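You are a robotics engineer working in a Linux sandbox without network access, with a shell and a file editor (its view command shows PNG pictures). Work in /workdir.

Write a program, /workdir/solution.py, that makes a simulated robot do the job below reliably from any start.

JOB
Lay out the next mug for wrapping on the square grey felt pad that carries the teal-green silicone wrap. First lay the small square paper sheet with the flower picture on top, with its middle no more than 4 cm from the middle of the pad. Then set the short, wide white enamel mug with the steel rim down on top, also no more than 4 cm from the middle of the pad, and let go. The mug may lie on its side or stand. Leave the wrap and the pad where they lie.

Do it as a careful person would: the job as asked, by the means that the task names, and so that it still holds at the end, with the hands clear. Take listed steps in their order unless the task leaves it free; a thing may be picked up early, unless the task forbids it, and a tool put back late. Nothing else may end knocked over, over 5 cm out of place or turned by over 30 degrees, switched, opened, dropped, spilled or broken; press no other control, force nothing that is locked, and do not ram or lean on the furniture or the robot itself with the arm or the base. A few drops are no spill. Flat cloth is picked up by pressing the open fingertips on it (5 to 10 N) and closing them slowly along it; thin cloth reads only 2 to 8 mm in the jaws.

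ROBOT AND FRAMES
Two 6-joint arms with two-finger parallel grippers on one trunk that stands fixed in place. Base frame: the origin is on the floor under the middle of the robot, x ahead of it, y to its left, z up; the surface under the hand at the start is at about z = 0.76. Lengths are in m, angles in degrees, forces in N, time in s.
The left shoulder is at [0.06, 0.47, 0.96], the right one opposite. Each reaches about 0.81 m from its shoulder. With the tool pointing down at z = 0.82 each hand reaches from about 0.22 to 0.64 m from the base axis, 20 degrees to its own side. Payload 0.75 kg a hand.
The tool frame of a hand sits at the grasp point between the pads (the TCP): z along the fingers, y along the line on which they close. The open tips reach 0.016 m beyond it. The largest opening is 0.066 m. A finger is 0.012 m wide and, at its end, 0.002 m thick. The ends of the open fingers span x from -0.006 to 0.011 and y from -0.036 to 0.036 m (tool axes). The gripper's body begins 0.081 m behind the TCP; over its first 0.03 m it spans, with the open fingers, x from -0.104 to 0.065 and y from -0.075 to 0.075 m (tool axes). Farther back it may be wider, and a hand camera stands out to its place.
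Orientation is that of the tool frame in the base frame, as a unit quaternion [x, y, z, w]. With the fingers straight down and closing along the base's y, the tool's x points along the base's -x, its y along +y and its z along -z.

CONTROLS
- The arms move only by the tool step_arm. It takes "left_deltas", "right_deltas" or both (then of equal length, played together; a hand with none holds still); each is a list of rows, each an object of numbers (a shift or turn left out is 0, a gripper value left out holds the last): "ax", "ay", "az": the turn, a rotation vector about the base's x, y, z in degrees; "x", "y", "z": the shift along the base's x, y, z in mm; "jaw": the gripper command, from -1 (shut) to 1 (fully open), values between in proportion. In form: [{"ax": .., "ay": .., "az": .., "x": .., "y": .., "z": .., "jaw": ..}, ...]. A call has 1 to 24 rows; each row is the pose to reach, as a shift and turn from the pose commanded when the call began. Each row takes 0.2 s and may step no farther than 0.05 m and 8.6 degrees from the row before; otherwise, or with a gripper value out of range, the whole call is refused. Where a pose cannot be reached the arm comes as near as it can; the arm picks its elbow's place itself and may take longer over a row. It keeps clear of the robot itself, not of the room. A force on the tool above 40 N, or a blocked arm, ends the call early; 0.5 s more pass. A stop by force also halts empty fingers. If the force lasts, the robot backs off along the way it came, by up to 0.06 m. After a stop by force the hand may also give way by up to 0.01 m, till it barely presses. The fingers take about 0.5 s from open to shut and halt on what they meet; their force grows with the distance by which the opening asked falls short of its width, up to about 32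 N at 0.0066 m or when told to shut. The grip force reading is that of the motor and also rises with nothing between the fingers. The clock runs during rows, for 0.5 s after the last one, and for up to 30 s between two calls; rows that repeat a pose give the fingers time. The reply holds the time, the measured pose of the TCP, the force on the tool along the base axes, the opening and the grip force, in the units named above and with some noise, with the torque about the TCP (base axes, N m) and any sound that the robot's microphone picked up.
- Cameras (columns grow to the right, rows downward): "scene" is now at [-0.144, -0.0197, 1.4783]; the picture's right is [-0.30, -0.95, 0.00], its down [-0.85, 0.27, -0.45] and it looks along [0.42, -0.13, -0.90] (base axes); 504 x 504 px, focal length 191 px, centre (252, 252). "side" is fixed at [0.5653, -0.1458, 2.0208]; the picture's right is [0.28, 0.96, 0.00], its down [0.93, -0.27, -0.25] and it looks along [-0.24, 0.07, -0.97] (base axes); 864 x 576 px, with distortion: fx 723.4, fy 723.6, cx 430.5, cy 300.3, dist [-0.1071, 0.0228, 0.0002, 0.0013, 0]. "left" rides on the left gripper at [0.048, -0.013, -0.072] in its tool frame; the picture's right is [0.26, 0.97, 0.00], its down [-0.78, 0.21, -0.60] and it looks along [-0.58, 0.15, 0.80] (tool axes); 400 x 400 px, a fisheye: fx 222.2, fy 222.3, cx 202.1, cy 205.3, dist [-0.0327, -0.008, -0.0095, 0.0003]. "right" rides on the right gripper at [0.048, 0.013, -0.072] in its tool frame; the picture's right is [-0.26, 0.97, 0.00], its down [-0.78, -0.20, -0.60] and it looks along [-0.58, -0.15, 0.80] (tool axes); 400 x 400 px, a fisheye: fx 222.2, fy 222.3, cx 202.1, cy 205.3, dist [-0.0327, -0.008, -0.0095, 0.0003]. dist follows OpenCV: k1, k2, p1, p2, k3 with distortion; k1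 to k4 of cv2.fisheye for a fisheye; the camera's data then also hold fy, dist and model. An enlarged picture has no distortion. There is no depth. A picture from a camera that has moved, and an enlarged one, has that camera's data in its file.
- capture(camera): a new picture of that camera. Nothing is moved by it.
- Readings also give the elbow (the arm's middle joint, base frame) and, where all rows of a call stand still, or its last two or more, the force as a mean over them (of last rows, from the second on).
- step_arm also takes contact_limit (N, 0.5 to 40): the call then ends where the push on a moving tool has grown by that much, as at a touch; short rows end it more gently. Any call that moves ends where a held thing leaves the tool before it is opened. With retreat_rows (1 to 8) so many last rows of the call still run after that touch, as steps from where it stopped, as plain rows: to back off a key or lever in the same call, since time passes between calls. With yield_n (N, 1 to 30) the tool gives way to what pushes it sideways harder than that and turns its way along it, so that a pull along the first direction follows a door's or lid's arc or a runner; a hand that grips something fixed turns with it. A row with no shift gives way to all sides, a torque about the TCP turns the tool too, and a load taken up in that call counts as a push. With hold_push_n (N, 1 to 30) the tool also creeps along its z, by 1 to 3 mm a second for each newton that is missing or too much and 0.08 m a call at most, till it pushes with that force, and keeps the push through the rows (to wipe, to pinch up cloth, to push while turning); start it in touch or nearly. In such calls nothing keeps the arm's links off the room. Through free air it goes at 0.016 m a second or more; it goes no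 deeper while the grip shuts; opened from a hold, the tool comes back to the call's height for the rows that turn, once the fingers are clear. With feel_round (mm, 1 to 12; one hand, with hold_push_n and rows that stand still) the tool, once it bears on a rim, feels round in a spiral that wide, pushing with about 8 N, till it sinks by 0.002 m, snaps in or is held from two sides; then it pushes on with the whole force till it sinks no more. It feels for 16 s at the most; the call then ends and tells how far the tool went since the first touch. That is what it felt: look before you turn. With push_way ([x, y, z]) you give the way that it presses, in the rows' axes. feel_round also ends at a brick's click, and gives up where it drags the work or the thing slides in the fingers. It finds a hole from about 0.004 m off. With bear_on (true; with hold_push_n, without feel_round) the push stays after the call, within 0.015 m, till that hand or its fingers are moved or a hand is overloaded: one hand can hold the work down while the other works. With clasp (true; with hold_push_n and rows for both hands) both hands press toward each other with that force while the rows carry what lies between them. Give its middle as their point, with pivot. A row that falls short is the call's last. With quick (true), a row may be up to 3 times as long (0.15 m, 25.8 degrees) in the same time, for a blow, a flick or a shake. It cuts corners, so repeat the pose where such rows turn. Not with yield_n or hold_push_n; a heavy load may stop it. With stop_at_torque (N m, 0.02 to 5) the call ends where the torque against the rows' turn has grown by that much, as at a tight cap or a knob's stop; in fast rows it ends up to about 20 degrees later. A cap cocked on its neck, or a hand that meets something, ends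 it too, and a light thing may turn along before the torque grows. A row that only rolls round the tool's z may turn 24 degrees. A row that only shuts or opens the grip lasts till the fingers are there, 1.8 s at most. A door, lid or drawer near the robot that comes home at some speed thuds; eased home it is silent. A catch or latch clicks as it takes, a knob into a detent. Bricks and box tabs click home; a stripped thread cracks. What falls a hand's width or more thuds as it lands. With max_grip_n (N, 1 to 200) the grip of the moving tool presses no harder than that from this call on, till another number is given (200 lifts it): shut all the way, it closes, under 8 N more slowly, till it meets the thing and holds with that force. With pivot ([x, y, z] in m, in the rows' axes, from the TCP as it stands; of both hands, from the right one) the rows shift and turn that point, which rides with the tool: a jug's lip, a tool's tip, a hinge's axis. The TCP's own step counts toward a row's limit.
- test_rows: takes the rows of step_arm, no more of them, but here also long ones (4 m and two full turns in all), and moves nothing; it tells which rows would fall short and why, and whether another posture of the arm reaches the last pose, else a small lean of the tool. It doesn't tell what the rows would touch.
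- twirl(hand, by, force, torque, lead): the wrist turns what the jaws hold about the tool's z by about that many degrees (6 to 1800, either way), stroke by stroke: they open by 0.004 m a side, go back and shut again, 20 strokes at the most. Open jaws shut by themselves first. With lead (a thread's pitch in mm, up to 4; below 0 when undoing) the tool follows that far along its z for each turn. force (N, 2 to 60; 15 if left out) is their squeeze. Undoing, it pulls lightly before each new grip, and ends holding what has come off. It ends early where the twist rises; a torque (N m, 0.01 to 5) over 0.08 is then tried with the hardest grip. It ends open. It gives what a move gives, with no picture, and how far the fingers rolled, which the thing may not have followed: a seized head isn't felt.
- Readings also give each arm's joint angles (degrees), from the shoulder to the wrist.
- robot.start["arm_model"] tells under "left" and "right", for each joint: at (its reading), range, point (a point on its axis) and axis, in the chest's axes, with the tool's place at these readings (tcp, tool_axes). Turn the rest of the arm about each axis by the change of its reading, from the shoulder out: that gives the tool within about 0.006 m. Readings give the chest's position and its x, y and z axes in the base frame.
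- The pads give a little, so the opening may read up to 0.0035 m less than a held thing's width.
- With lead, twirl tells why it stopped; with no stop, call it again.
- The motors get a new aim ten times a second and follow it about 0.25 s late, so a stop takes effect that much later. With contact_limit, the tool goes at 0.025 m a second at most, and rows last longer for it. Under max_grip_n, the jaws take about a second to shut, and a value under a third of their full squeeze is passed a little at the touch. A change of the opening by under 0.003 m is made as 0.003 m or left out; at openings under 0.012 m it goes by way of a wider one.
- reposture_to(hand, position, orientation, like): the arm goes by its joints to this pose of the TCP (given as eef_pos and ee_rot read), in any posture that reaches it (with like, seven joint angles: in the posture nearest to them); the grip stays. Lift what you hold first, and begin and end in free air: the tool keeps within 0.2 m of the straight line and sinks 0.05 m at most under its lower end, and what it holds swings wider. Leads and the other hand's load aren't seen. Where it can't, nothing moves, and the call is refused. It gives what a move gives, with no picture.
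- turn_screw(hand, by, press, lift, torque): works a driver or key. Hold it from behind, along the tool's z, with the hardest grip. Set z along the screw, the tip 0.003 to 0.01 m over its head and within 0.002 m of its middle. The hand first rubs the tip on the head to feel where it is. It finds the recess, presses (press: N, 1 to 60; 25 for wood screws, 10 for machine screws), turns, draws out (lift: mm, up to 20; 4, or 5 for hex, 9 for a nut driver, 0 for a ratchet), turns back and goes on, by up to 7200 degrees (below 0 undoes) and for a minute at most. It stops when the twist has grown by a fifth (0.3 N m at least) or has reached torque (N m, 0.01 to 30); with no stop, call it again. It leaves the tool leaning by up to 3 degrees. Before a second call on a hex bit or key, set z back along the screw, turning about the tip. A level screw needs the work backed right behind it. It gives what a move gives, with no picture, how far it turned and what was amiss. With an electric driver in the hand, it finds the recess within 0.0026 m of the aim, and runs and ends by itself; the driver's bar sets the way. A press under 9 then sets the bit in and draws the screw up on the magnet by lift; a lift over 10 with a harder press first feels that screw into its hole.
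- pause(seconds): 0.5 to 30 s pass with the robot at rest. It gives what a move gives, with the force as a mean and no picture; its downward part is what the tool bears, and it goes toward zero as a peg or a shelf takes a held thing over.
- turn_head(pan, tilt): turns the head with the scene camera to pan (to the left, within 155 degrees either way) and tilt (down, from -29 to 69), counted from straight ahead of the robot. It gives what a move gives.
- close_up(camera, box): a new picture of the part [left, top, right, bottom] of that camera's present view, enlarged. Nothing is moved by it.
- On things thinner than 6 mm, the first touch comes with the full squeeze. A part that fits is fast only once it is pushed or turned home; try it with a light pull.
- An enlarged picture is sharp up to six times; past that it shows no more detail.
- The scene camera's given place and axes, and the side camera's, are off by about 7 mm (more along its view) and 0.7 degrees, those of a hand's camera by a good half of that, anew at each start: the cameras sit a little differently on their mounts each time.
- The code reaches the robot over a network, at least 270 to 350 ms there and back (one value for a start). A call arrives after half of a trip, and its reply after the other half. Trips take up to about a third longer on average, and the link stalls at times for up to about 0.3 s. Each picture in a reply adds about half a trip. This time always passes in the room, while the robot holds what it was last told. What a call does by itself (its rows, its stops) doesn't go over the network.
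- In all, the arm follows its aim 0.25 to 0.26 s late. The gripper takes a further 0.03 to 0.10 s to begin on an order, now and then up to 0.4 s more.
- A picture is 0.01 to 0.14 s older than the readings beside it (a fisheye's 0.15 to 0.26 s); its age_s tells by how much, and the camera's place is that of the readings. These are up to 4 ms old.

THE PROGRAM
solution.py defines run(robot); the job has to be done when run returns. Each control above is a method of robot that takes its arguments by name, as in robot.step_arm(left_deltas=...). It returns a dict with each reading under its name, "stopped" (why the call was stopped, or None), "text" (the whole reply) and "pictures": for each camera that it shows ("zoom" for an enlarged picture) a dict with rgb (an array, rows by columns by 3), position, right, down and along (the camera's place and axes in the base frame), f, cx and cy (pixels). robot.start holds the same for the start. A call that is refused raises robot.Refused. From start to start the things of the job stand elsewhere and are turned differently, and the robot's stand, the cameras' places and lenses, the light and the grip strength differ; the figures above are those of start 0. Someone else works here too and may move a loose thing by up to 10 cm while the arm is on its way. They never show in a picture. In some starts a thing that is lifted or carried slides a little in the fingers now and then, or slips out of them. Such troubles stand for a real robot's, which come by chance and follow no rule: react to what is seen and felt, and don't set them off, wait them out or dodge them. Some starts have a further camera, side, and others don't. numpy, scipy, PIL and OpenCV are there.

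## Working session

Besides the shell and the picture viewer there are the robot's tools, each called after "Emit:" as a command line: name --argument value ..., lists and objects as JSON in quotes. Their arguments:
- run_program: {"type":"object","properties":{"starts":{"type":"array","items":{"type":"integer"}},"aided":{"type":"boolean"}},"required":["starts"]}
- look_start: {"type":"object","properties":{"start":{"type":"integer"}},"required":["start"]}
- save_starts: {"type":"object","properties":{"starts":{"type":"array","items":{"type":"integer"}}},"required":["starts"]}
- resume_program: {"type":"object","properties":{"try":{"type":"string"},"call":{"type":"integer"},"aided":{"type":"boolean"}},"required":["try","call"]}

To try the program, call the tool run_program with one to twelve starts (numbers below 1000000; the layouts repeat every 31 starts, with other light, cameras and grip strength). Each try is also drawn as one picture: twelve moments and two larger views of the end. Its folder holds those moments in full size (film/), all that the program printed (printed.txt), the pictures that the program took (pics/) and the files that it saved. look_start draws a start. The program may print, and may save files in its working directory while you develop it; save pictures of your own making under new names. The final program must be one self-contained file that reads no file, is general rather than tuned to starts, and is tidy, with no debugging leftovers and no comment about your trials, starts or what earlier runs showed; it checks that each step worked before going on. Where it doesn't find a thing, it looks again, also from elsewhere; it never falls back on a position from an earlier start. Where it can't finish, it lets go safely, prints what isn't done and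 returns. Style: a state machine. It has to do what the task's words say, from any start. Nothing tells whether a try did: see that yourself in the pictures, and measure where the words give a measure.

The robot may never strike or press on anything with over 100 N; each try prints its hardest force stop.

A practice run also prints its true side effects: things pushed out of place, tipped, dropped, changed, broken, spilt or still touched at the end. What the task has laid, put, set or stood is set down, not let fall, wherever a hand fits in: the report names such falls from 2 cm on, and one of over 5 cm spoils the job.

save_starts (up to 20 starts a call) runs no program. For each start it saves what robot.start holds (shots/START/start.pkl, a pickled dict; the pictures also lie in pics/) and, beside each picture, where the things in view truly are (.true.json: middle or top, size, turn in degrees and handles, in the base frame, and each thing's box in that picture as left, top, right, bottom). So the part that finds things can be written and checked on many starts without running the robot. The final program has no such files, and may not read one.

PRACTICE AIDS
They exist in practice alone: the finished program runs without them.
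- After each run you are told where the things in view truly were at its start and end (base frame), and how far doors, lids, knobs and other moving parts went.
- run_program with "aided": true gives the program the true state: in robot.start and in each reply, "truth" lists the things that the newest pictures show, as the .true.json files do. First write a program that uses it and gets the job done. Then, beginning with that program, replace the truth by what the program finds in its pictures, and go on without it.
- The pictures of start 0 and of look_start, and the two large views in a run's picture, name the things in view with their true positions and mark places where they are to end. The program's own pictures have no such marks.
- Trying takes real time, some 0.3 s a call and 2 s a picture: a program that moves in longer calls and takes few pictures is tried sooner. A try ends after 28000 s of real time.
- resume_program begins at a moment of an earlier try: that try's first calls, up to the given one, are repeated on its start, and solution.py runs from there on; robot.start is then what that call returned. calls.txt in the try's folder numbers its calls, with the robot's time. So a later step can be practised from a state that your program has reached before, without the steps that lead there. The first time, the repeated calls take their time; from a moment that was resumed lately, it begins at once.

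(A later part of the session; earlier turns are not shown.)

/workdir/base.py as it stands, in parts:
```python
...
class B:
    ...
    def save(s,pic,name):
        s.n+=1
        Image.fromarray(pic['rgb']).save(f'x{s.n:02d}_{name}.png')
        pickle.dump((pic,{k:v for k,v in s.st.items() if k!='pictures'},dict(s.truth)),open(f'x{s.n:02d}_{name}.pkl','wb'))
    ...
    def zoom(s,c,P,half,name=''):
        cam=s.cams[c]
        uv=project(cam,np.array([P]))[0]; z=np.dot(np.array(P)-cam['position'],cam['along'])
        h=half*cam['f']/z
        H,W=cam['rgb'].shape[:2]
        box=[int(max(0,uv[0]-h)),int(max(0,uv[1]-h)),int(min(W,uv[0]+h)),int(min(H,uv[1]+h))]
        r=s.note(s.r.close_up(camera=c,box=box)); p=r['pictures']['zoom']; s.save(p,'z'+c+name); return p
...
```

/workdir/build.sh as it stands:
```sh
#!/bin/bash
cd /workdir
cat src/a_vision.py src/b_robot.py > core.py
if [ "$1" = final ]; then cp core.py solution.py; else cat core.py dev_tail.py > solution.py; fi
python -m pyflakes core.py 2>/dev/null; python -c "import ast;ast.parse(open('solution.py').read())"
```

View /tmp/m.png

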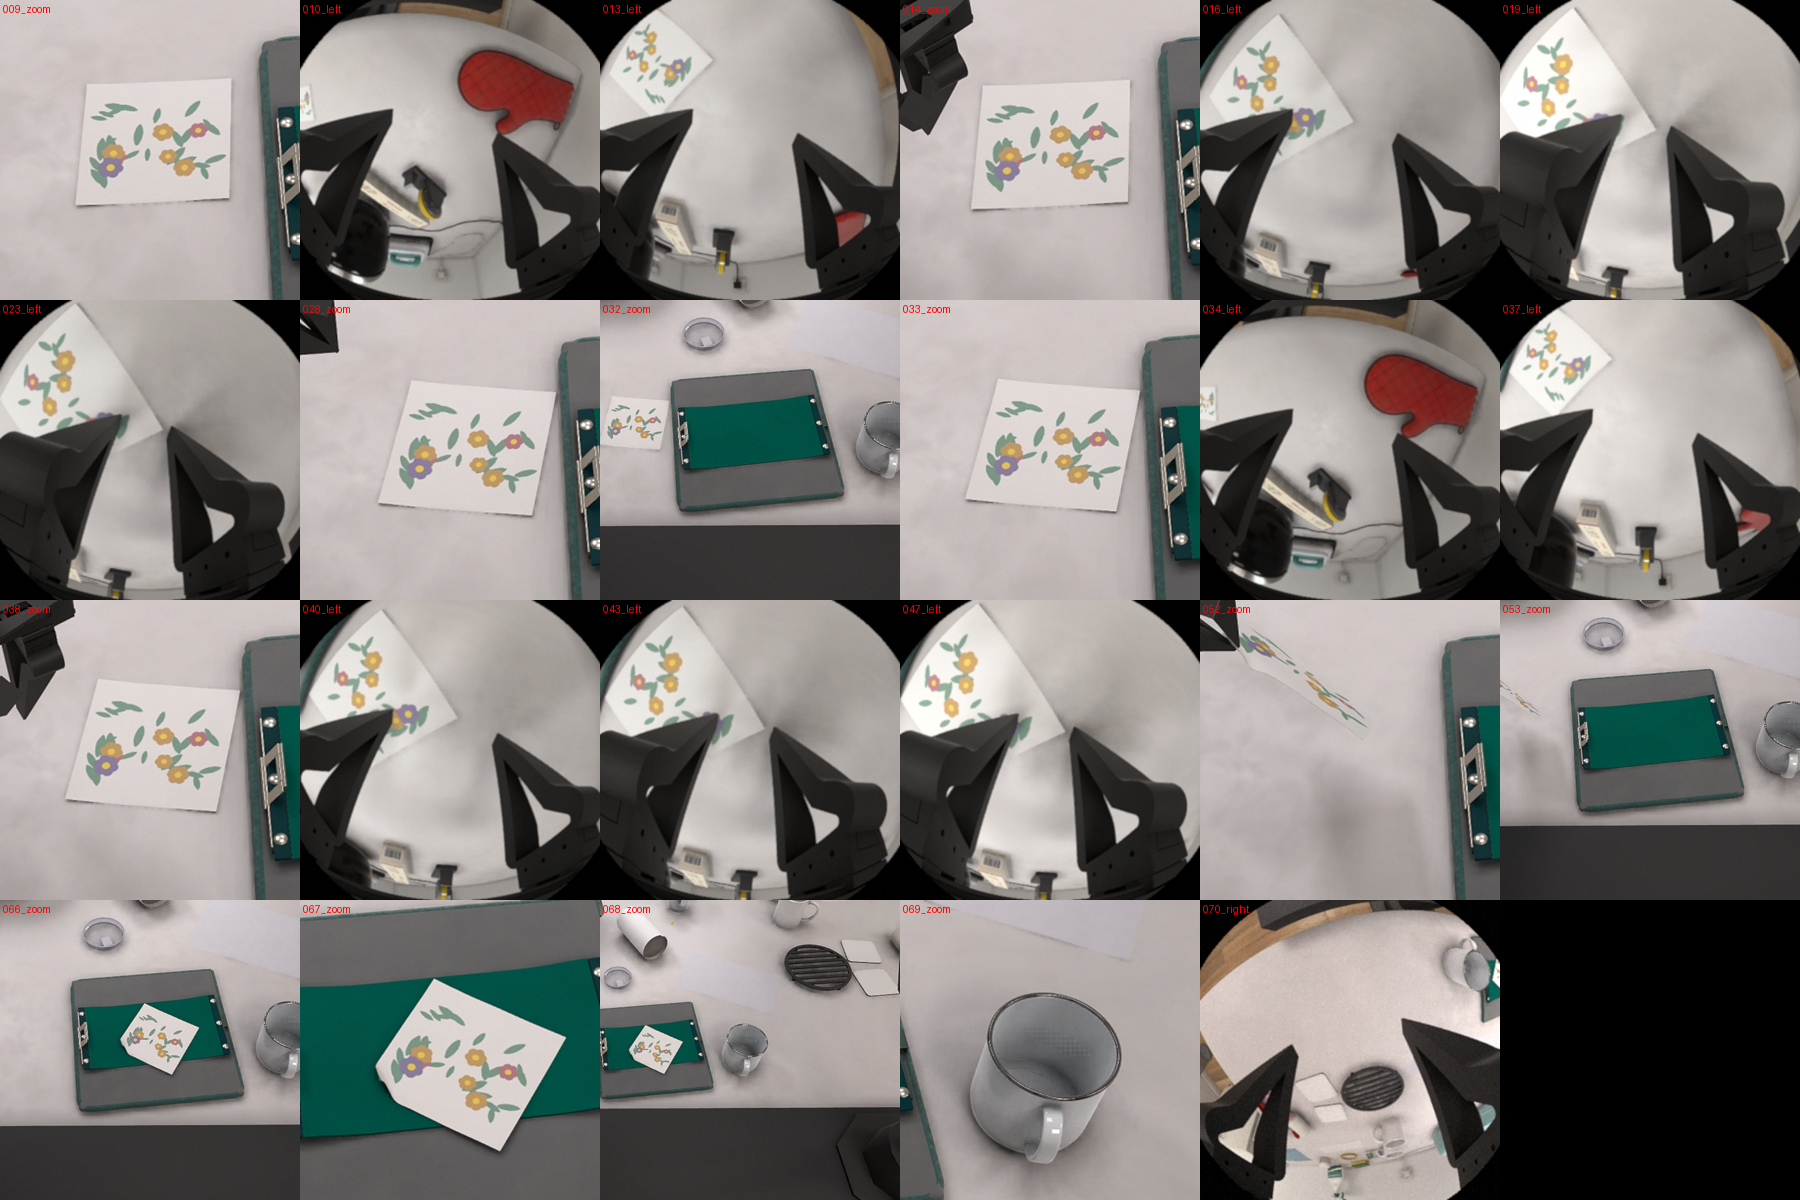

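View /tmp/m2.png

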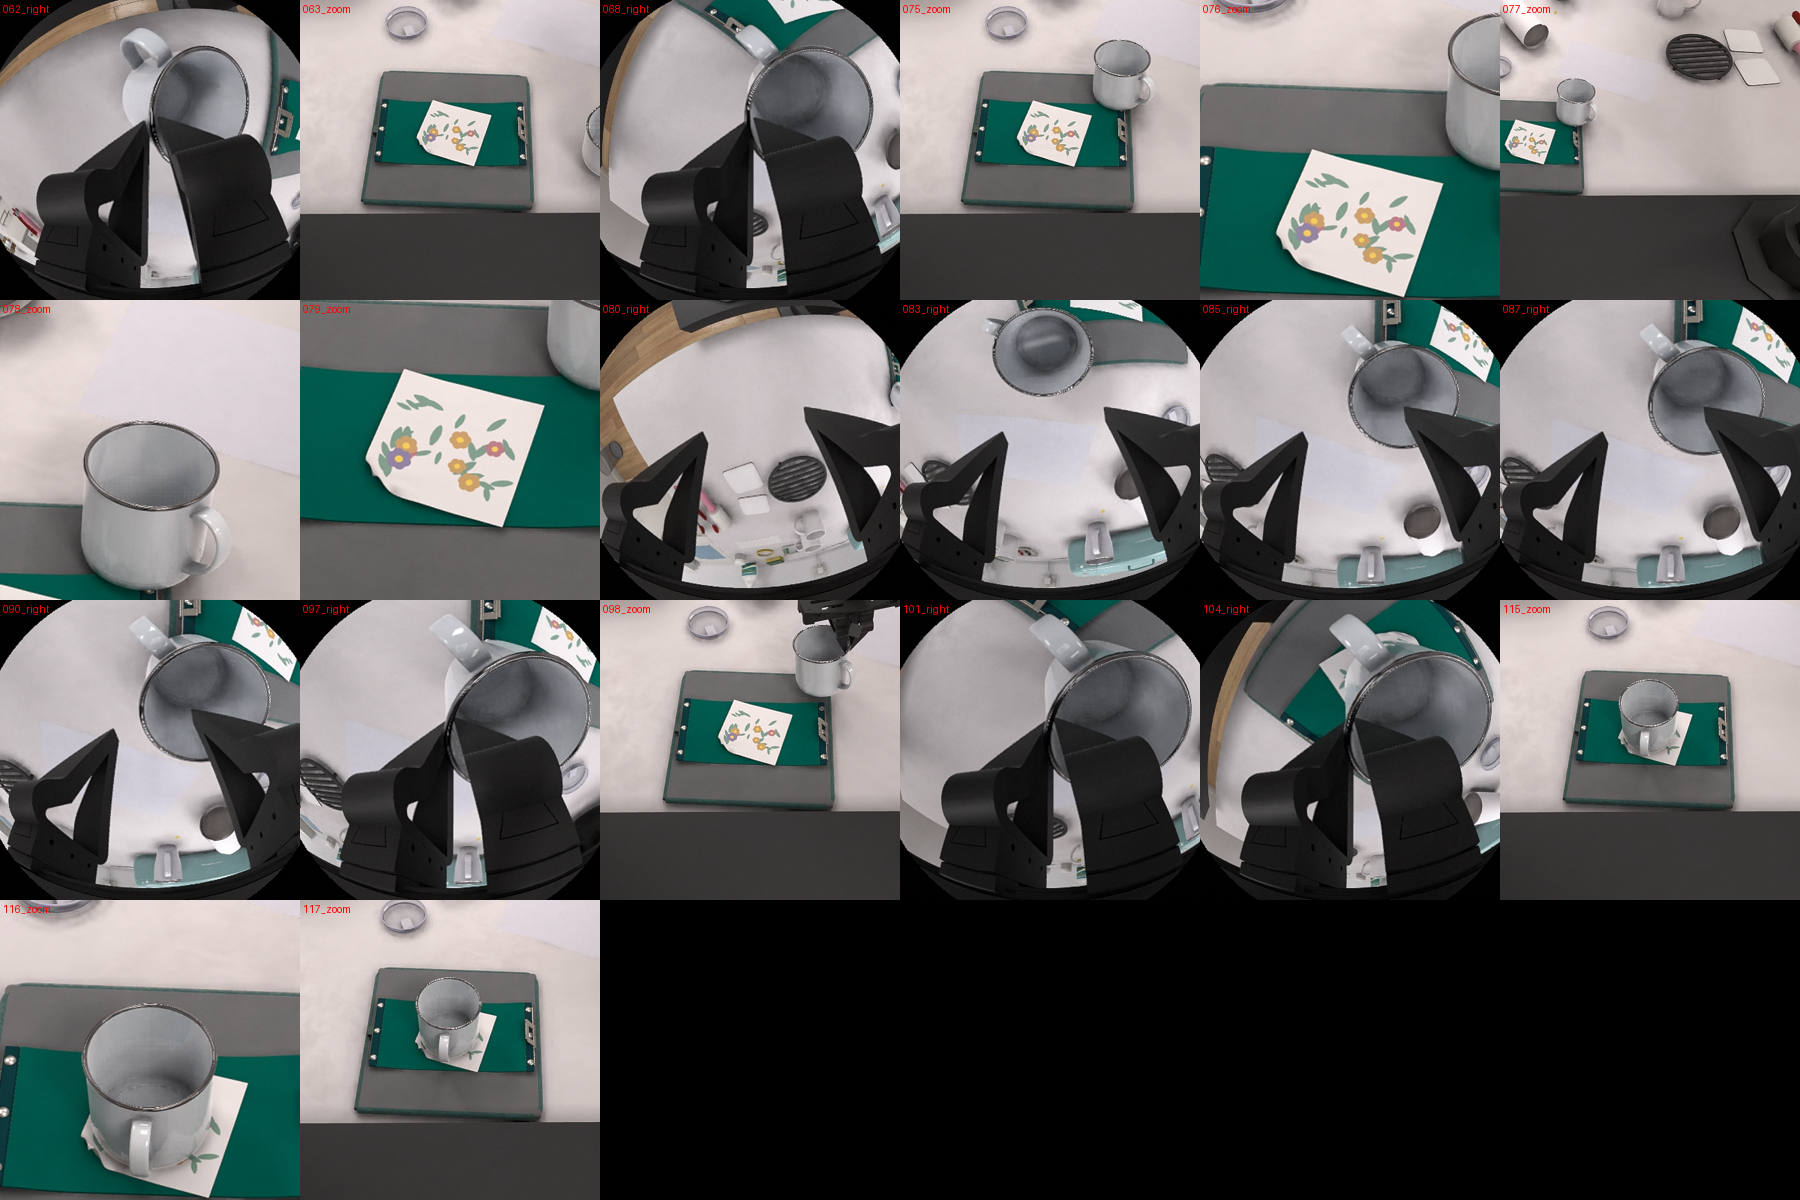

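```bash
cd /workdir && sed -i 's|"""Where these colours show with white on all sides, as the pad.s green edging has not."""|"""Where these colours show with white all round them, which leaves out the pad'"'"'s green edging."""|' src/a_vision.py && ./build.sh final && cp solution.py final_v3.py && grep -n "white all round" solution.py && awk 'length>110' solution.py | wc -l && grep -n "open(\|pickle\|truth\|print(" solution.py; sed -n '/def survey/,/def recover/p' solution.py; python -c "print([(s,s%31) for s in (5024,5025,5026,5028,5029,5030,5032,5034,5036,5042,5047,5052)])"
```

```text
202:    """Where these colours show with white all round them, which leaves out the pad's green edging."""
0
668:                print(f"{state.__name__}: {setback}")
672:        print("Not done: " + "; ".join(self.undone) if self.undone else "Done.")
    def survey(self):
        """With the hands clear, see how things lie and choose what to do next."""
        self.surveys += 1
        for arm in self.arms:
            arm.park()
        self.head.turn(*HEAD_ANGLES[0])
        self.undone = [SHEET_UNDONE, MUG_UNDONE]
        self.pad = self.look_for_pad()
        if self.mug_taken:
            self.rim = self.look_for_mug()
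        covered = self.mug_taken and apart(self.rim, self.pad.mid) < 0.13
        sheet = covered and sheet_under_mug(self.head.view(self.pad.mid, 0.22), self.pad,
                                            self.rim, self.handle, self.sheet.mid)
        self.sheet = sheet or self.look_for_sheet()
        sheet_off = apart(self.sheet.mid, self.pad.mid)
        mug_off = max(apart(self.rim + along * heading(self.handle), self.pad.mid)
                      for along in (0, HANDLE_LENGTH / 2)) if covered else np.inf
        self.undone = [text for text, off in zip(self.undone, (sheet_off, mug_off)) if off > ALLOWED]
        # The bare sheet is the surer sight, so the mug is taken off again for its sake only once.
        self.sheet_bared = self.sheet_bared or (self.setting_aside and not covered)
        self.setting_aside = covered and sheet_off > GOOD_ENOUGH and not self.sheet_bared
        if (mug_off < GOOD_ENOUGH and not self.setting_aside) or self.surveys >= MAX_SURVEYS:
            return None
        if sheet_off > WELL_LAID and not covered:
            return self.approach_sheet
        if not self.mug_taken:
            self.rim = self.mug_home = self.look_for_mug()
        return self.approach_mug

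    def recover(self):
[(5024, 2), (5025, 3), (5026, 4), (5028, 6), (5029, 7), (5030, 8), (5032, 10), (5034, 12), (5036, 14), (5042, 20), (5047, 25), (5052, 30)]
```

Emit:
run_program --starts '[5024,5025,5026,5028,5029,5030,5032,5034,5036,5042,5047,5052]'

```text
start 5024: the program ran to its end; ended at 99 s after 68 calls; force stops 0; side effects: none; picture: runs/032_start5024/film.png
truly, at the start (base frame, m): coaster transfer sheet middle [0.4, 0.16, 0.761], its own corners [[0.447, 0.212, 0.762], [0.453, 0.113, 0.761], [0.353, 0.107, 0.762], [0.348, 0.207, 0.762]], 100% lying open; pressing pad middle [0.38, -0.089, 0.766], turned -179.0 degrees; enamel mug middle [0.288, -0.385, 0.799], turned -41.0 degrees; teal silicone wrap middle [0.38, -0.089, 0.774], its own corners [[0.481, -0.026, 0.778], [0.274, -0.034, 0.778], [0.278, -0.153, 0.778], [0.486, -0.144, 0.778]], 100% lying open; teal silicone wrap hasp middle [0.27, -0.093, 0.786], turned to 124.0 degrees (shut 0.0, open -80.0); teal silicone wrap latch bar middle [0.269, -0.093, 0.776], turned -178.0 degrees; butcher paper sheet middle [0.59, -0.266, 0.76], its own corners [[0.572, -0.117, 0.76], [0.47, -0.357, 0.761], [0.608, -0.415, 0.761], [0.71, -0.176, 0.76]], 100% lying open; teal silicone wrap hook bar middle [0.494, -0.085, 0.776], turned -178.0 degrees; tumbler lid middle [0.592, 0.038, 0.768], turned -70.0 degrees; trivet middle [0.63, -0.52, 0.769], turned -85.0 degrees; button guard middle [0.77, 0.13, 0.956], slid to 0.0 (shut 0.0, open 0.022); basket release button middle [0.771, 0.131, 0.95], slid to -0.0 (shut 0.0, open 0.005)
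truly, at the end (base frame, m): coaster transfer sheet middle [0.383, -0.086, 0.775], its own corners [[0.444, -0.05, 0.776], [0.418, -0.147, 0.776], [0.321, -0.121, 0.775], [0.356, -0.037, 0.78]], 100% lying open; pressing pad middle [0.38, -0.089, 0.766], turned -179.0 degrees; enamel mug middle [0.382, -0.09, 0.813], turned -41.0 degrees; oven glove middle [0.342, 0.721, 0.774], turned -86.0 degrees; narrow heat tape roll middle [0.645, 0.552, 0.824], turned 43.0 degrees; tape drum middle [0.647, 0.55, 0.825], turned to -0.0 degrees (shut 0.0, open 360.0); trivet middle [0.63, -0.52, 0.769], turned -85.0 degrees; coaster blank middle [0.58, -0.67, 0.762], turned -84.0 degrees; tape dispenser middle [0.634, 0.538, 0.801], turned 43.0 degrees
truly, parts that move: teal silicone wrap hasp turns from 0 (shut) to -80 (open) degrees: 124 at the start, 124 to 124.1 on the way, 124.1 at the end; button guard slides from 0 (shut) to 22 (open) mm: 0 at the start, 0 to 0 on the way, 0 at the end; basket release button slides from 0 (shut) to 5 (open) mm: -0 at the start, -0 to -0 on the way, -0 at the end; tape drum turns from 0 (shut) to 360 (open) degrees: -0 at the start, -0 to -0 on the way, -0 at the end
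Done.

start 5025: the program ran to its end; ended at 103 s after 70 calls; force stops 0; side effects: none; picture: runs/032_start5025/film.png
truly, at the start (base frame, m): coaster transfer sheet middle [0.4, 0.21, 0.761], its own corners [[0.447, 0.262, 0.762], [0.453, 0.163, 0.761], [0.353, 0.157, 0.762], [0.348, 0.257, 0.762]], 100% lying open; pressing pad middle [0.378, -0.044, 0.766], turned -180.0 degrees; enamel mug middle [0.402, -0.345, 0.799], turned -99.0 degrees; teal silicone wrap hasp middle [0.268, -0.047, 0.786], turned to 124.0 degrees (shut 0.0, open -80.0); teal silicone wrap latch bar middle [0.267, -0.047, 0.776], turned -178.0 degrees; teal silicone wrap middle [0.378, -0.044, 0.774], its own corners [[0.48, 0.018, 0.778], [0.272, 0.013, 0.778], [0.275, -0.106, 0.778], [0.483, -0.101, 0.778]], 100% lying open; teal silicone wrap hook bar middle [0.492, -0.041, 0.776], turned -178.0 degrees; butcher paper sheet middle [0.59, -0.216, 0.76], its own corners [[0.572, -0.067, 0.76], [0.47, -0.307, 0.761], [0.608, -0.365, 0.761], [0.71, -0.126, 0.76]], 100% lying open; tumbler lid middle [0.592, 0.088, 0.768], turned -70.0 degrees; trivet middle [0.63, -0.47, 0.769], turned -85.0 degrees
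truly, at the end (base frame, m): coaster transfer sheet middle [0.372, -0.038, 0.775], its own corners [[0.435, -0.006, 0.776], [0.404, -0.101, 0.776], [0.309, -0.07, 0.775], [0.347, 0.012, 0.776]], 100% lying open; pressing pad middle [0.378, -0.044, 0.766], turned -180.0 degrees; enamel mug middle [0.375, -0.048, 0.813], turned -63.0 degrees; oven glove middle [0.342, 0.771, 0.774], turned -86.0 degrees; coaster blank middle [0.58, -0.62, 0.762], turned -84.0 degrees; narrow heat tape roll middle [0.645, 0.602, 0.824], turned 43.0 degrees; tape drum middle [0.647, 0.6, 0.825], turned to -0.0 degrees (shut 0.0, open 360.0); trivet middle [0.63, -0.47, 0.769], turned -85.0 degrees; tape dispenser middle [0.634, 0.588, 0.801], turned 43.0 degrees
truly, parts that move: teal silicone wrap hasp turns from 0 (shut) to -80 (open) degrees: 124 at the start, 124 to 124.1 on the way, 124.1 at the end; tape drum turns from 0 (shut) to 360 (open) degrees: -0 at the start, -0 to -0 on the way, -0 at the end
Done.

start 5026: the program ran to its end; ended at 112 s after 81 calls; force stops 0; side effects: none; picture: runs/032_start5026/film.png
truly, at the start (base frame, m): coaster transfer sheet middle [0.4, 0.21, 0.761], its own corners [[0.447, 0.262, 0.762], [0.453, 0.163, 0.761], [0.353, 0.157, 0.762], [0.347, 0.257, 0.762]], 100% lying open; pressing pad middle [0.349, -0.022, 0.766], turned 171.0 degrees; enamel mug middle [0.335, -0.235, 0.799], turned -18.0 degrees; teal silicone wrap hasp middle [0.24, -0.007, 0.786], turned to 124.1 degrees (shut 0.0, open -80.0); teal silicone wrap middle [0.349, -0.022, 0.774], its own corners [[0.46, 0.023, 0.778], [0.254, 0.051, 0.778], [0.238, -0.067, 0.778], [0.444, -0.095, 0.778]], 100% lying open; teal silicone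 wrap latch bar middle [0.239, -0.007, 0.776], turned 172.0 degrees; teal silicone wrap hook bar middle [0.462, -0.037, 0.776], turned 172.0 degrees; butcher paper sheet middle [0.59, -0.216, 0.76], its own corners [[0.572, -0.067, 0.76], [0.47, -0.306, 0.761], [0.609, -0.365, 0.761], [0.71, -0.126, 0.76]], 100% lying open; tumbler lid middle [0.592, 0.088, 0.768], turned -70.0 degrees; trivet middle [0.63, -0.47, 0.769], turned -85.0 degrees; seam tape middle [0.725, -0.035, 0.806], turned -55.0 degrees
truly, at the end (base frame, m): coaster transfer sheet middle [0.352, -0.014, 0.775], its own corners [[0.412, 0.022, 0.776], [0.388, -0.075, 0.776], [0.291, -0.05, 0.774], [0.326, 0.03, 0.774]], 100% lying open; pressing pad middle [0.349, -0.022, 0.766], turned 171.0 degrees; enamel mug middle [0.356, -0.019, 0.813], turned -24.0 degrees; oven glove middle [0.342, 0.771, 0.774], turned -86.0 degrees; coaster blank middle [0.58, -0.62, 0.762], turned -84.0 degrees; narrow heat tape roll middle [0.645, 0.603, 0.824], turned 43.0 degrees; tape drum middle [0.647, 0.6, 0.825], turned to -0.0 degrees (shut 0.0, open 360.0); tape dispenser middle [0.634, 0.588, 0.801], turned 43.0 degrees; trivet middle [0.63, -0.47, 0.769], turned -85.0 degrees
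truly, parts that move: teal silicone wrap hasp turns from 0 (shut) to -80 (open) degrees: 124.1 at the start, 124.1 to 124.1 on the way, 124.1 at the end; tape drum turns from 0 (shut) to 360 (open) degrees: -0 at the start, -0 to -0 on the way, -0 at the end; air fryer drawer slides from 0 (shut) to 235 (open) mm: 0 at the start, 0 to 0 on the way, 0 at the end
grip_mug: the mug has moved
Done.

start 5028: the program ran to its end; ended at 106 s after 68 calls; force stops 0; side effects: none; picture: runs/032_start5028/film.png
truly, at the start (base frame, m): coaster transfer sheet middle [0.45, 0.26, 0.761], its own corners [[0.497, 0.312, 0.762], [0.503, 0.213, 0.761], [0.403, 0.207, 0.762], [0.397, 0.307, 0.762]], 100% lying open; pressing pad middle [0.394, 0.032, 0.766], turned -159.0 degrees; enamel mug middle [0.394, -0.197, 0.799], turned -12.0 degrees; teal silicone wrap hasp middle [0.292, -0.01, 0.786], turned to 124.1 degrees (shut 0.0, open -80.0); teal silicone wrap latch bar middle [0.292, -0.011, 0.776], turned -157.0 degrees; teal silicone wrap middle [0.394, 0.032, 0.774], its own corners [[0.467, 0.127, 0.778], [0.275, 0.047, 0.778], [0.321, -0.063, 0.778], [0.513, 0.017, 0.778]], 100% lying open; teal silicone wrap hook bar middle [0.5, 0.076, 0.776], turned -157.0 degrees; butcher paper sheet middle [0.64, -0.166, 0.76], its own corners [[0.622, -0.017, 0.76], [0.52, -0.256, 0.761], [0.659, -0.315, 0.761], [0.76, -0.076, 0.76]], 100% lying open; tumbler lid middle [0.642, 0.138, 0.768], turned -70.0 degrees
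truly, at the end (base frame, m): coaster transfer sheet middle [0.395, 0.034, 0.775], its own corners [[0.453, 0.074, 0.776], [0.434, -0.024, 0.776], [0.336, -0.005, 0.775], [0.362, 0.082, 0.778]], 100% lying open; pressing pad middle [0.394, 0.032, 0.766], turned -159.0 degrees; enamel mug middle [0.402, 0.033, 0.813], turned -11.0 degrees; coaster blank middle [0.63, -0.57, 0.762], turned -84.0 degrees; oven glove middle [0.392, 0.821, 0.774], turned -86.0 degrees; trivet middle [0.68, -0.42, 0.769], turned -85.0 degrees; narrow heat tape roll middle [0.695, 0.653, 0.824], turned 43.0 degrees; tape drum middle [0.697, 0.65, 0.825], turned to -0.0 degrees (shut 0.0, open 360.0)
truly, parts that move: teal silicone wrap hasp turns from 0 (shut) to -80 (open) degrees: 124.1 at the start, 124.1 to 124.2 on the way, 124.2 at the end; tape drum turns from 0 (shut) to 360 (open) degrees: -0 at the start, -0 to -0 on the way, -0 at the end; basket release button slides from 0 (shut) to 5 (open) mm: -0 at the start, -0 to -0 on the way, -0 at the end; button guard slides from 0 (shut) to 22 (open) mm: 0 at the start, 0 to 0 on the way, 0 at the end; air fryer drawer slides from 0 (shut) to 235 (open) mm: 0 at the start, 0 to 0 on the way, 0 at the end
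Done.

start 5029: the program ran to its end; ended at 105 s after 70 calls; force stops 0; side effects: none; picture: runs/032_start5029/film.png
truly, at the start (base frame, m): coaster transfer sheet middle [0.4, 0.26, 0.761], its own corners [[0.447, 0.312, 0.762], [0.453, 0.213, 0.761], [0.353, 0.207, 0.762], [0.347, 0.307, 0.762]], 100% lying open; pressing pad middle [0.32, -0.056, 0.766], turned 110.0 degrees; enamel mug middle [0.352, -0.3, 0.799], turned -28.0 degrees; teal silicone wrap hook bar middle [0.361, -0.163, 0.776], turned 111.0 degrees; oven glove middle [0.342, 0.821, 0.774], turned -86.0 degrees; coaster blank middle [0.58, -0.57, 0.762], turned -84.0 degrees
truly, at the end (base frame, m): coaster transfer sheet middle [0.323, -0.04, 0.775], its own corners [[0.387, -0.011, 0.777], [0.351, -0.104, 0.775], [0.258, -0.069, 0.774], [0.304, 0.007, 0.78]], 100% lying open; pressing pad middle [0.32, -0.056, 0.766], turned 110.0 degrees; enamel mug middle [0.326, -0.054, 0.813], turned -36.0 degrees; coaster blank middle [0.58, -0.57, 0.762], turned -84.0 degrees; oven glove middle [0.342, 0.821, 0.774], turned -86.0 degrees; tape drum middle [0.647, 0.65, 0.825], turned to -0.0 degrees (shut 0.0, open 360.0); narrow heat tape roll middle [0.645, 0.653, 0.824], turned 43.0 degrees; trivet middle [0.63, -0.42, 0.769], turned -85.0 degrees; tape dispenser middle [0.634, 0.638, 0.801], turned 43.0 degrees; teal silicone wrap hook bar middle [0.361, -0.163, 0.776], turned 111.0 degrees
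truly, parts that move: tape drum turns from 0 (shut) to 360 (open) degrees: -0 at the start, -0 to -0 on the way, -0 at the end; teal silicone wrap hasp turns from 0 (shut) to -80 (open) degrees: 124.1 at the start, 124.1 to 124.2 on the way, 124.2 at the end; basket release button slides from 0 (shut) to 5 (open) mm: -0 at the start, -0 to -0 on the way, -0 at the end; button guard slides from 0 (shut) to 22 (open) mm: 0 at the start, 0 to 0 on the way, 0 at the end
Done.

start 5030: the program ran to its end; ended at 94 s after 66 calls; force stops 0; side effects: none; picture: runs/032_start5030/film.png
truly, at the start (base frame, m): coaster transfer sheet middle [0.4, 0.16, 0.761], its own corners [[0.447, 0.212, 0.762], [0.453, 0.113, 0.761], [0.353, 0.107, 0.762], [0.348, 0.207, 0.762]], 100% lying open; pressing pad middle [0.348, -0.081, 0.766], turned 170.0 degrees; enamel mug middle [0.273, -0.361, 0.799], turned 98.0 degrees; teal silicone wrap middle [0.348, -0.081, 0.774], its own corners [[0.46, -0.039, 0.778], [0.255, -0.005, 0.778], [0.236, -0.123, 0.778], [0.441, -0.157, 0.778]], 100% lying open; teal silicone wrap hook bar middle [0.461, -0.1, 0.776], turned 171.0 degrees; tumbler lid middle [0.592, 0.038, 0.768], turned -70.0 degrees; teal silicone wrap hasp middle [0.24, -0.063, 0.786], turned to 124.1 degrees (shut 0.0, open -80.0); teal silicone wrap latch bar middle [0.238, -0.063, 0.776], turned 171.0 degrees; butcher paper sheet middle [0.59, -0.266, 0.76], its own corners [[0.572, -0.117, 0.76], [0.47, -0.357, 0.761], [0.608, -0.415, 0.761], [0.71, -0.176, 0.76]], 100% lying open; trivet middle [0.63, -0.52, 0.769], turned -85.0 degrees; button guard middle [0.77, 0.13, 0.956], slid to 0.0 (shut 0.0, open 0.022); basket release button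 middle [0.771, 0.131, 0.95], slid to -0.0 (shut 0.0, open 0.005); steel tumbler middle [0.739, -0.031, 0.802], turned -64.0 degrees; tumbler transfer paper middle [0.745, -0.034, 0.806], its own corners [[0.684, -0.083, 0.838], [0.7, -0.101, 0.806], [0.831, -0.028, 0.812], [0.813, -0.006, 0.839]], 30% lying open; air fryer timer dial middle [0.797, 0.192, 1.045], turned to 0.0 degrees (shut 0.0, open 300.0); coaster blank middle [0.58, -0.67, 0.762], turned -84.0 degrees
truly, at the end (base frame, m): coaster transfer sheet middle [0.349, -0.081, 0.775], its own corners [[0.412, -0.049, 0.776], [0.381, -0.144, 0.775], [0.286, -0.113, 0.775], [0.324, -0.03, 0.779]], 100% lying open; pressing pad middle [0.348, -0.081, 0.766], turned 170.0 degrees; enamel mug middle [0.344, -0.073, 0.813], turned 96.0 degrees; oven glove middle [0.342, 0.721, 0.774], turned -86.0 degrees; narrow heat tape roll middle [0.645, 0.552, 0.824], turned 43.0 degrees; tape drum middle [0.647, 0.55, 0.825], turned to -0.0 degrees (shut 0.0, open 360.0); trivet middle [0.63, -0.52, 0.769], turned -85.0 degrees; tape dispenser middle [0.634, 0.538, 0.801], turned 43.0 degrees; coaster blank middle [0.58, -0.67, 0.762], turned -84.0 degrees
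truly, parts that move: teal silicone wrap hasp turns from 0 (shut) to -80 (open) degrees: 124.1 at the start, 124.1 to 124.1 on the way, 124.1 at the end; button guard slides from 0 (shut) to 22 (open) mm: 0 at the start, 0 to 0 on the way, 0 at the end; basket release button slides from 0 (shut) to 5 (open) mm: -0 at the start, -0 to -0 on the way, -0 at the end; air fryer timer dial turns from 0 (shut) to 300 (open) degrees: 0 at the start, 0 to 0 on the way, 0 at the end; tape drum turns from 0 (shut) to 360 (open) degrees: -0 at the start, -0 to -0 on the way, -0 at the end
Done.

start 5032: the program ran to its end; ended at 106 s after 69 calls; force stops 0; side effects: none; picture: runs/032_start5032/film.png
truly, at the start (base frame, m): coaster transfer sheet middle [0.45, 0.21, 0.761], its own corners [[0.497, 0.262, 0.762], [0.503, 0.163, 0.761], [0.403, 0.157, 0.762], [0.398, 0.257, 0.762]], 100% lying open; pressing pad middle [0.403, -0.042, 0.766], turned -163.0 degrees; enamel mug middle [0.455, -0.368, 0.799], turned -100.0 degrees; teal silicone wrap hasp middle [0.298, -0.075, 0.786], turned to 124.0 degrees (shut 0.0, open -80.0); teal silicone wrap latch bar middle [0.297, -0.076, 0.776], turned -162.0 degrees; teal silicone wrap middle [0.403, -0.042, 0.774], its own corners [[0.484, 0.046, 0.778], [0.286, -0.017, 0.778], [0.322, -0.13, 0.778], [0.52, -0.067, 0.778]], 100% lying open; teal silicone wrap hook bar middle [0.512, -0.007, 0.776], turned -162.0 degrees; butcher paper sheet middle [0.64, -0.216, 0.76], its own corners [[0.622, -0.067, 0.76], [0.52, -0.307, 0.761], [0.658, -0.365, 0.761], [0.76, -0.126, 0.76]], 100% lying open; tumbler lid middle [0.642, 0.088, 0.768], turned -70.0 degrees
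truly, at the end (base frame, m): coaster transfer sheet middle [0.418, -0.038, 0.775], its own corners [[0.469, 0.011, 0.776], [0.467, -0.089, 0.776], [0.367, -0.087, 0.775], [0.378, 0.005, 0.774]], 100% lying open; pressing pad middle [0.403, -0.042, 0.766], turned -163.0 degrees; enamel mug middle [0.411, -0.038, 0.813], turned -69.0 degrees; oven glove middle [0.392, 0.771, 0.774], turned -86.0 degrees; coaster blank middle [0.63, -0.62, 0.762], turned -84.0 degrees; narrow heat tape roll middle [0.695, 0.602, 0.824], turned 43.0 degrees; tape drum middle [0.697, 0.6, 0.825], turned to -0.0 degrees (shut 0.0, open 360.0); trivet middle [0.68, -0.47, 0.769], turned -85.0 degrees; tape dispenser middle [0.684, 0.588, 0.801], turned 43.0 degrees
truly, parts that move: teal silicone wrap hasp turns from 0 (shut) to -80 (open) degrees: 124 at the start, 124 to 124.1 on the way, 124.1 at the end; tape drum turns from 0 (shut) to 360 (open) degrees: -0 at the start, -0 to -0 on the way, -0 at the end; air fryer drawer slides from 0 (shut) to 235 (open) mm: 0 at the start, 0 to 0 on the way, 0 at the end
Done.

start 5034: the program ran to its end; ended at 98 s after 70 calls; force stops 0; side effects: none; picture: runs/032_start5034/film.png
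truly, at the start (base frame, m): coaster transfer sheet middle [0.45, 0.26, 0.761], its own corners [[0.497, 0.312, 0.762], [0.503, 0.213, 0.761], [0.403, 0.207, 0.762], [0.398, 0.307, 0.762]], 100% lying open; pressing pad middle [0.399, 0.026, 0.766], turned -14.0 degrees; enamel mug middle [0.375, -0.217, 0.799], turned -47.0 degrees; teal silicone wrap middle [0.399, 0.026, 0.774], its own corners [[0.285, -0.01, 0.778], [0.488, -0.055, 0.778], [0.513, 0.062, 0.778], [0.31, 0.106, 0.778]], 100% lying open; teal silicone wrap hasp middle [0.507, 0.002, 0.786], turned to 124.1 degrees (shut 0.0, open -80.0); teal silicone wrap latch bar middle [0.507, 0.002, 0.776], turned -12.0 degrees; teal silicone wrap hook bar middle [0.287, 0.051, 0.776], turned -12.0 degrees; butcher paper sheet middle [0.64, -0.166, 0.76], its own corners [[0.622, -0.017, 0.76], [0.52, -0.257, 0.761], [0.659, -0.315, 0.761], [0.76, -0.076, 0.76]], 100% lying open; tumbler lid middle [0.642, 0.138, 0.768], turned -70.0 degrees; button guard middle [0.82, 0.23, 0.956], slid to 0.0 (shut 0.0, open 0.022); basket release button middle [0.821, 0.231, 0.95], slid to -0.0 (shut 0.0, open 0.005); trivet middle [0.68, -0.42, 0.769], turned -85.0 degrees
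truly, at the end (base frame, m): coaster transfer sheet middle [0.405, 0.036, 0.775], its own corners [[0.458, 0.082, 0.777], [0.45, -0.018, 0.776], [0.351, -0.01, 0.774], [0.367, 0.082, 0.778]], 100% lying open; pressing pad middle [0.399, 0.026, 0.766], turned -14.0 degrees; enamel mug middle [0.401, 0.025, 0.813], turned -42.0 degrees; coaster blank middle [0.63, -0.57, 0.762], turned -84.0 degrees; oven glove middle [0.392, 0.821, 0.774], turned -86.0 degrees; trivet middle [0.68, -0.42, 0.769], turned -85.0 degrees; narrow heat tape roll middle [0.695, 0.652, 0.824], turned 43.0 degrees; tape drum middle [0.697, 0.65, 0.825], turned to -0.0 degrees (shut 0.0, open 360.0)
truly, parts that move: teal silicone wrap hasp turns from 0 (shut) to -80 (open) degrees: 124.1 at the start, 124.1 to 124.1 on the way, 124.1 at the end; button guard slides from 0 (shut) to 22 (open) mm: 0 at the start, 0 to 0 on the way, 0 at the end; basket release button slides from 0 (shut) to 5 (open) mm: -0 at the start, -0 to -0 on the way, -0 at the end; tape drum turns from 0 (shut) to 360 (open) degrees: -0 at the start, -0 to -0 on the way, -0 at the end; air fryer drawer slides from 0 (shut) to 235 (open) mm: 0 at the start, 0 to 0 on the way, 0 at the end
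Done.

start 5036: the program ran to its end; ended at 98 s after 68 calls; force stops 0; side effects: none; picture: runs/032_start5036/film.png
truly, at the start (base frame, m): coaster transfer sheet middle [0.4, 0.26, 0.761], its own corners [[0.447, 0.312, 0.762], [0.453, 0.213, 0.761], [0.353, 0.207, 0.762], [0.348, 0.307, 0.762]], 100% lying open; pressing pad middle [0.325, -0.003, 0.766], turned 8.0 degrees; enamel mug middle [0.271, -0.233, 0.799], turned -92.0 degrees; teal silicone wrap middle [0.325, -0.003, 0.774], its own corners [[0.231, -0.078, 0.778], [0.437, -0.046, 0.778], [0.419, 0.071, 0.778], [0.213, 0.04, 0.778]], 100% lying open; teal silicone wrap hasp middle [0.434, 0.014, 0.786], turned to 124.0 degrees (shut 0.0, open -80.0); teal silicone wrap latch bar middle [0.435, 0.014, 0.776], turned 9.0 degrees; teal silicone wrap hook bar middle [0.212, -0.02, 0.776], turned 9.0 degrees; tumbler lid middle [0.592, 0.138, 0.768], turned -70.0 degrees; butcher paper sheet middle [0.59, -0.166, 0.76], its own corners [[0.572, -0.017, 0.76], [0.47, -0.257, 0.761], [0.609, -0.315, 0.761], [0.71, -0.076, 0.76]], 100% lying open; steel tumbler middle [0.739, 0.069, 0.802], turned -64.0 degrees
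truly, at the end (base frame, m): coaster transfer sheet middle [0.321, 0.004, 0.775], its own corners [[0.383, 0.037, 0.776], [0.353, -0.058, 0.776], [0.258, -0.028, 0.775], [0.296, 0.055, 0.78]], 100% lying open; pressing pad middle [0.325, -0.003, 0.766], turned 8.0 degrees; enamel mug middle [0.326, -0.005, 0.813], turned -60.0 degrees; coaster blank middle [0.58, -0.57, 0.762], turned -84.0 degrees; oven glove middle [0.342, 0.821, 0.774], turned -86.0 degrees; tape drum middle [0.647, 0.65, 0.825], turned to -0.0 degrees (shut 0.0, open 360.0); narrow heat tape roll middle [0.645, 0.652, 0.824], turned 43.0 degrees; tape dispenser middle [0.634, 0.638, 0.801], turned 43.0 degrees; trivet middle [0.63, -0.42, 0.769], turned -85.0 degrees
truly, parts that move: teal silicone wrap hasp turns from 0 (shut) to -80 (open) degrees: 124 at the start, 124 to 124.1 on the way, 124.1 at the end; tape drum turns from 0 (shut) to 360 (open) degrees: -0 at the start, -0 to -0 on the way, -0 at the end; basket release button slides from 0 (shut) to 5 (open) mm: -0 at the start, -0 to -0 on the way, -0 at the end; button guard slides from 0 (shut) to 22 (open) mm: 0 at the start, 0 to 0 on the way, 0 at the end; air fryer drawer slides from 0 (shut) to 235 (open) mm: 0 at the start, 0 to 0 on the way, 0 at the end
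Done.

start 5042: the program ran to its end; ended at 98 s after 68 calls; force stops 0; side effects: none; picture: runs/032_start5042/film.png
truly, at the start (base frame, m): coaster transfer sheet middle [0.45, 0.16, 0.761], its own corners [[0.497, 0.212, 0.762], [0.503, 0.113, 0.761], [0.403, 0.107, 0.762], [0.398, 0.207, 0.762]], 100% lying open; pressing pad middle [0.354, -0.068, 0.766], turned -4.0 degrees; enamel mug middle [0.393, -0.412, 0.799], turned -54.0 degrees; teal silicone wrap middle [0.354, -0.068, 0.774], its own corners [[0.247, -0.122, 0.778], [0.454, -0.133, 0.778], [0.461, -0.015, 0.778], [0.254, -0.003, 0.778]], 100% lying open; teal silicone wrap hasp middle [0.464, -0.074, 0.786], turned to 124.0 degrees (shut 0.0, open -80.0); teal silicone wrap hook bar middle [0.24, -0.062, 0.776], turned -3.0 degrees; teal silicone wrap latch bar middle [0.465, -0.074, 0.776], turned -3.0 degrees; butcher paper sheet middle [0.64, -0.266, 0.76], its own corners [[0.622, -0.117, 0.76], [0.52, -0.357, 0.761], [0.658, -0.415, 0.761], [0.76, -0.176, 0.76]], 100% lying open; tumbler lid middle [0.642, 0.038, 0.768], turned -70.0 degrees; trivet middle [0.68, -0.52, 0.769], turned -85.0 degrees; coaster blank middle [0.63, -0.67, 0.762], turned -84.0 degrees
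truly, at the end (base frame, m): coaster transfer sheet middle [0.356, -0.061, 0.775], its own corners [[0.418, -0.027, 0.776], [0.389, -0.122, 0.776], [0.293, -0.094, 0.775], [0.333, -0.018, 0.774]], 100% lying open; pressing pad middle [0.354, -0.068, 0.766], turned -4.0 degrees; enamel mug middle [0.36, -0.063, 0.813], turned -60.0 degrees; oven glove middle [0.392, 0.721, 0.774], turned -86.0 degrees; narrow heat tape roll middle [0.695, 0.552, 0.824], turned 43.0 degrees; tape drum middle [0.697, 0.55, 0.825], turned to -0.0 degrees (shut 0.0, open 360.0); coaster blank middle [0.63, -0.67, 0.762], turned -84.0 degrees; trivet middle [0.68, -0.52, 0.769], turned -85.0 degrees; tape dispenser middle [0.684, 0.538, 0.801], turned 43.0 degrees
truly, parts that move: teal silicone wrap hasp turns from 0 (shut) to -80 (open) degrees: 124 at the start, 124 to 124.1 on the way, 124.1 at the end; tape drum turns from 0 (shut) to 360 (open) degrees: -0 at the start, -0 to -0 on the way, -0 at the end; air fryer drawer slides from 0 (shut) to 235 (open) mm: 0 at the start, 0 to 0 on the way, 0 at the end
Done.

start 5047: the program ran to its end; ended at 118 s after 78 calls; force stops 0; side effects: none; picture: runs/032_start5047/film.png
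truly, at the start (base frame, m): coaster transfer sheet middle [0.45, 0.16, 0.761], its own corners [[0.497, 0.212, 0.762], [0.503, 0.113, 0.761], [0.403, 0.107, 0.762], [0.398, 0.207, 0.762]], 100% lying open; pressing pad middle [0.417, -0.065, 0.766], turned -106.0 degrees; enamel mug middle [0.318, -0.385, 0.799], turned 166.0 degrees; teal silicone wrap hasp middle [0.389, -0.172, 0.786], turned to 124.1 degrees (shut 0.0, open -80.0); teal silicone wrap latch bar middle [0.389, -0.172, 0.776], turned -104.0 degrees; teal silicone wrap hook bar middle [0.446, 0.046, 0.776], turned -104.0 degrees; teal silicone wrap middle [0.417, -0.065, 0.774], its own corners [[0.385, 0.05, 0.778], [0.333, -0.151, 0.778], [0.449, -0.181, 0.778], [0.501, 0.021, 0.778]], 100% lying open
truly, at the end (base frame, m): coaster transfer sheet middle [0.402, -0.071, 0.775], its own corners [[0.467, -0.043, 0.775], [0.43, -0.136, 0.775], [0.337, -0.098, 0.776], [0.381, -0.019, 0.779]], 100% lying open; pressing pad middle [0.417, -0.065, 0.766], turned -106.0 degrees; enamel mug middle [0.401, -0.065, 0.813], turned 163.0 degrees; oven glove middle [0.392, 0.721, 0.774], turned -86.0 degrees; teal silicone wrap hasp middle [0.389, -0.172, 0.786], turned to 124.1 degrees (shut 0.0, open -80.0); narrow heat tape roll middle [0.695, 0.552, 0.824], turned 43.0 degrees; tape drum middle [0.697, 0.55, 0.825], turned to -0.0 degrees (shut 0.0, open 360.0); teal silicone wrap latch bar middle [0.389, -0.172, 0.776], turned -104.0 degrees; coaster blank middle [0.63, -0.67, 0.762], turned -84.0 degrees; trivet middle [0.68, -0.52, 0.769], turned -85.0 degrees; tape dispenser middle [0.684, 0.538, 0.801], turned 43.0 degrees
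truly, parts that move: teal silicone wrap hasp turns from 0 (shut) to -80 (open) degrees: 124.1 at the start, 124.1 to 124.1 on the way, 124.1 at the end; tape drum turns from 0 (shut) to 360 (open) degrees: -0 at the start, -0 to -0 on the way, -0 at the end; basket release button slides from 0 (shut) to 5 (open) mm: -0 at the start, -0 to -0 on the way, -0 at the end; button guard slides from 0 (shut) to 22 (open) mm: 0 at the start, 0 to 0 on the way, 0 at the end; air fryer drawer slides from 0 (shut) to 235 (open) mm: 0 at the start, 0 to 0 on the way, 0 at the end
grip_mug: the mug has moved
Done.

start 5052: the program ran to its end; ended at 100 s after 68 calls; force stops 0; side effects: none; picture: runs/032_start5052/film.png
truly, at the start (base frame, m): coaster transfer sheet middle [0.45, 0.21, 0.761], its own corners [[0.497, 0.262, 0.762], [0.503, 0.163, 0.761], [0.403, 0.157, 0.762], [0.398, 0.257, 0.762]], 100% lying open; pressing pad middle [0.387, -0.007, 0.766], turned 164.0 degrees; enamel mug middle [0.328, -0.326, 0.799], turned -62.0 degrees; teal silicone wrap middle [0.387, -0.007, 0.774], its own corners [[0.503, 0.024, 0.778], [0.301, 0.077, 0.778], [0.271, -0.038, 0.778], [0.472, -0.091, 0.778]], 100% lying open; teal silicone wrap hook bar middle [0.498, -0.036, 0.776], turned 165.0 degrees; teal silicone wrap hasp middle [0.28, 0.021, 0.786], turned to 124.1 degrees (shut 0.0, open -80.0); teal silicone wrap latch bar middle [0.28, 0.021, 0.776], turned 165.0 degrees; butcher paper sheet middle [0.64, -0.216, 0.76], its own corners [[0.622, -0.067, 0.76], [0.52, -0.307, 0.761], [0.658, -0.365, 0.761], [0.76, -0.126, 0.76]], 100% lying open; tumbler lid middle [0.642, 0.088, 0.768], turned -70.0 degrees
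truly, at the end (base frame, m): coaster transfer sheet middle [0.387, -0.01, 0.775], its own corners [[0.445, 0.031, 0.776], [0.428, -0.067, 0.776], [0.33, -0.051, 0.775], [0.356, 0.037, 0.778]], 100% lying open; pressing pad middle [0.387, -0.007, 0.766], turned 164.0 degrees; enamel mug middle [0.388, -0.011, 0.813], turned -65.0 degrees; oven glove middle [0.392, 0.771, 0.774], turned -86.0 degrees; coaster blank middle [0.63, -0.62, 0.762], turned -84.0 degrees; narrow heat tape roll middle [0.695, 0.602, 0.824], turned 43.0 degrees; tape drum middle [0.697, 0.6, 0.825], turned to -0.0 degrees (shut 0.0, open 360.0); trivet middle [0.68, -0.47, 0.769], turned -85.0 degrees; tape dispenser middle [0.684, 0.588, 0.801], turned 43.0 degrees
truly, parts that move: teal silicone wrap hasp turns from 0 (shut) to -80 (open) degrees: 124.1 at the start, 124.1 to 124.1 on the way, 124.1 at the end; tape drum turns from 0 (shut) to 360 (open) degrees: -0 at the start, -0 to -0 on the way, -0 at the end; air fryer drawer slides from 0 (shut) to 235 (open) mm: 0 at the start, 0 to 0 on the way, 0 at the end
Done.
```

```bash
cd /workdir && python - <<'E'
import glob
from PIL import Image, ImageDraw
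rs=sorted(glob.glob('runs/032_*')); S=300
im=Image.new('RGB',(6*S,2*S))
for i,r in enumerate(rs):
    q=Image.open(sorted(glob.glob(r+'/pics/*zoom.png'))[-1]).convert('RGB').resize((S,S)); ImageDraw.Draw(q).text((3,3),r[-4:],fill=(255,0,0)); im.paste(q,(i%6*S,i//6*S))
im.save('/tmp/m.png')
E
cmp solution.py runs/032_start5052/solution.py && echo same; diff runs/031_start4030/solution.py solution.py; grep -n "#" solution.py | grep -v -- "-----"
```

```text
same
202c202
<     """Where these colours show with white on all sides, as the pad's green edging has not."""
---
>     """Where these colours show with white all round them, which leaves out the pad's green edging."""
16:# The things of the job (m).
24:# The robot (m).
35:# How the job is done (m, N, degrees).
773:        # The bare sheet is the surer sight, so the mug is taken off again for its sake only once.
886:        # A corner that curls over can end the call as if it had slipped; the lift tells.
```

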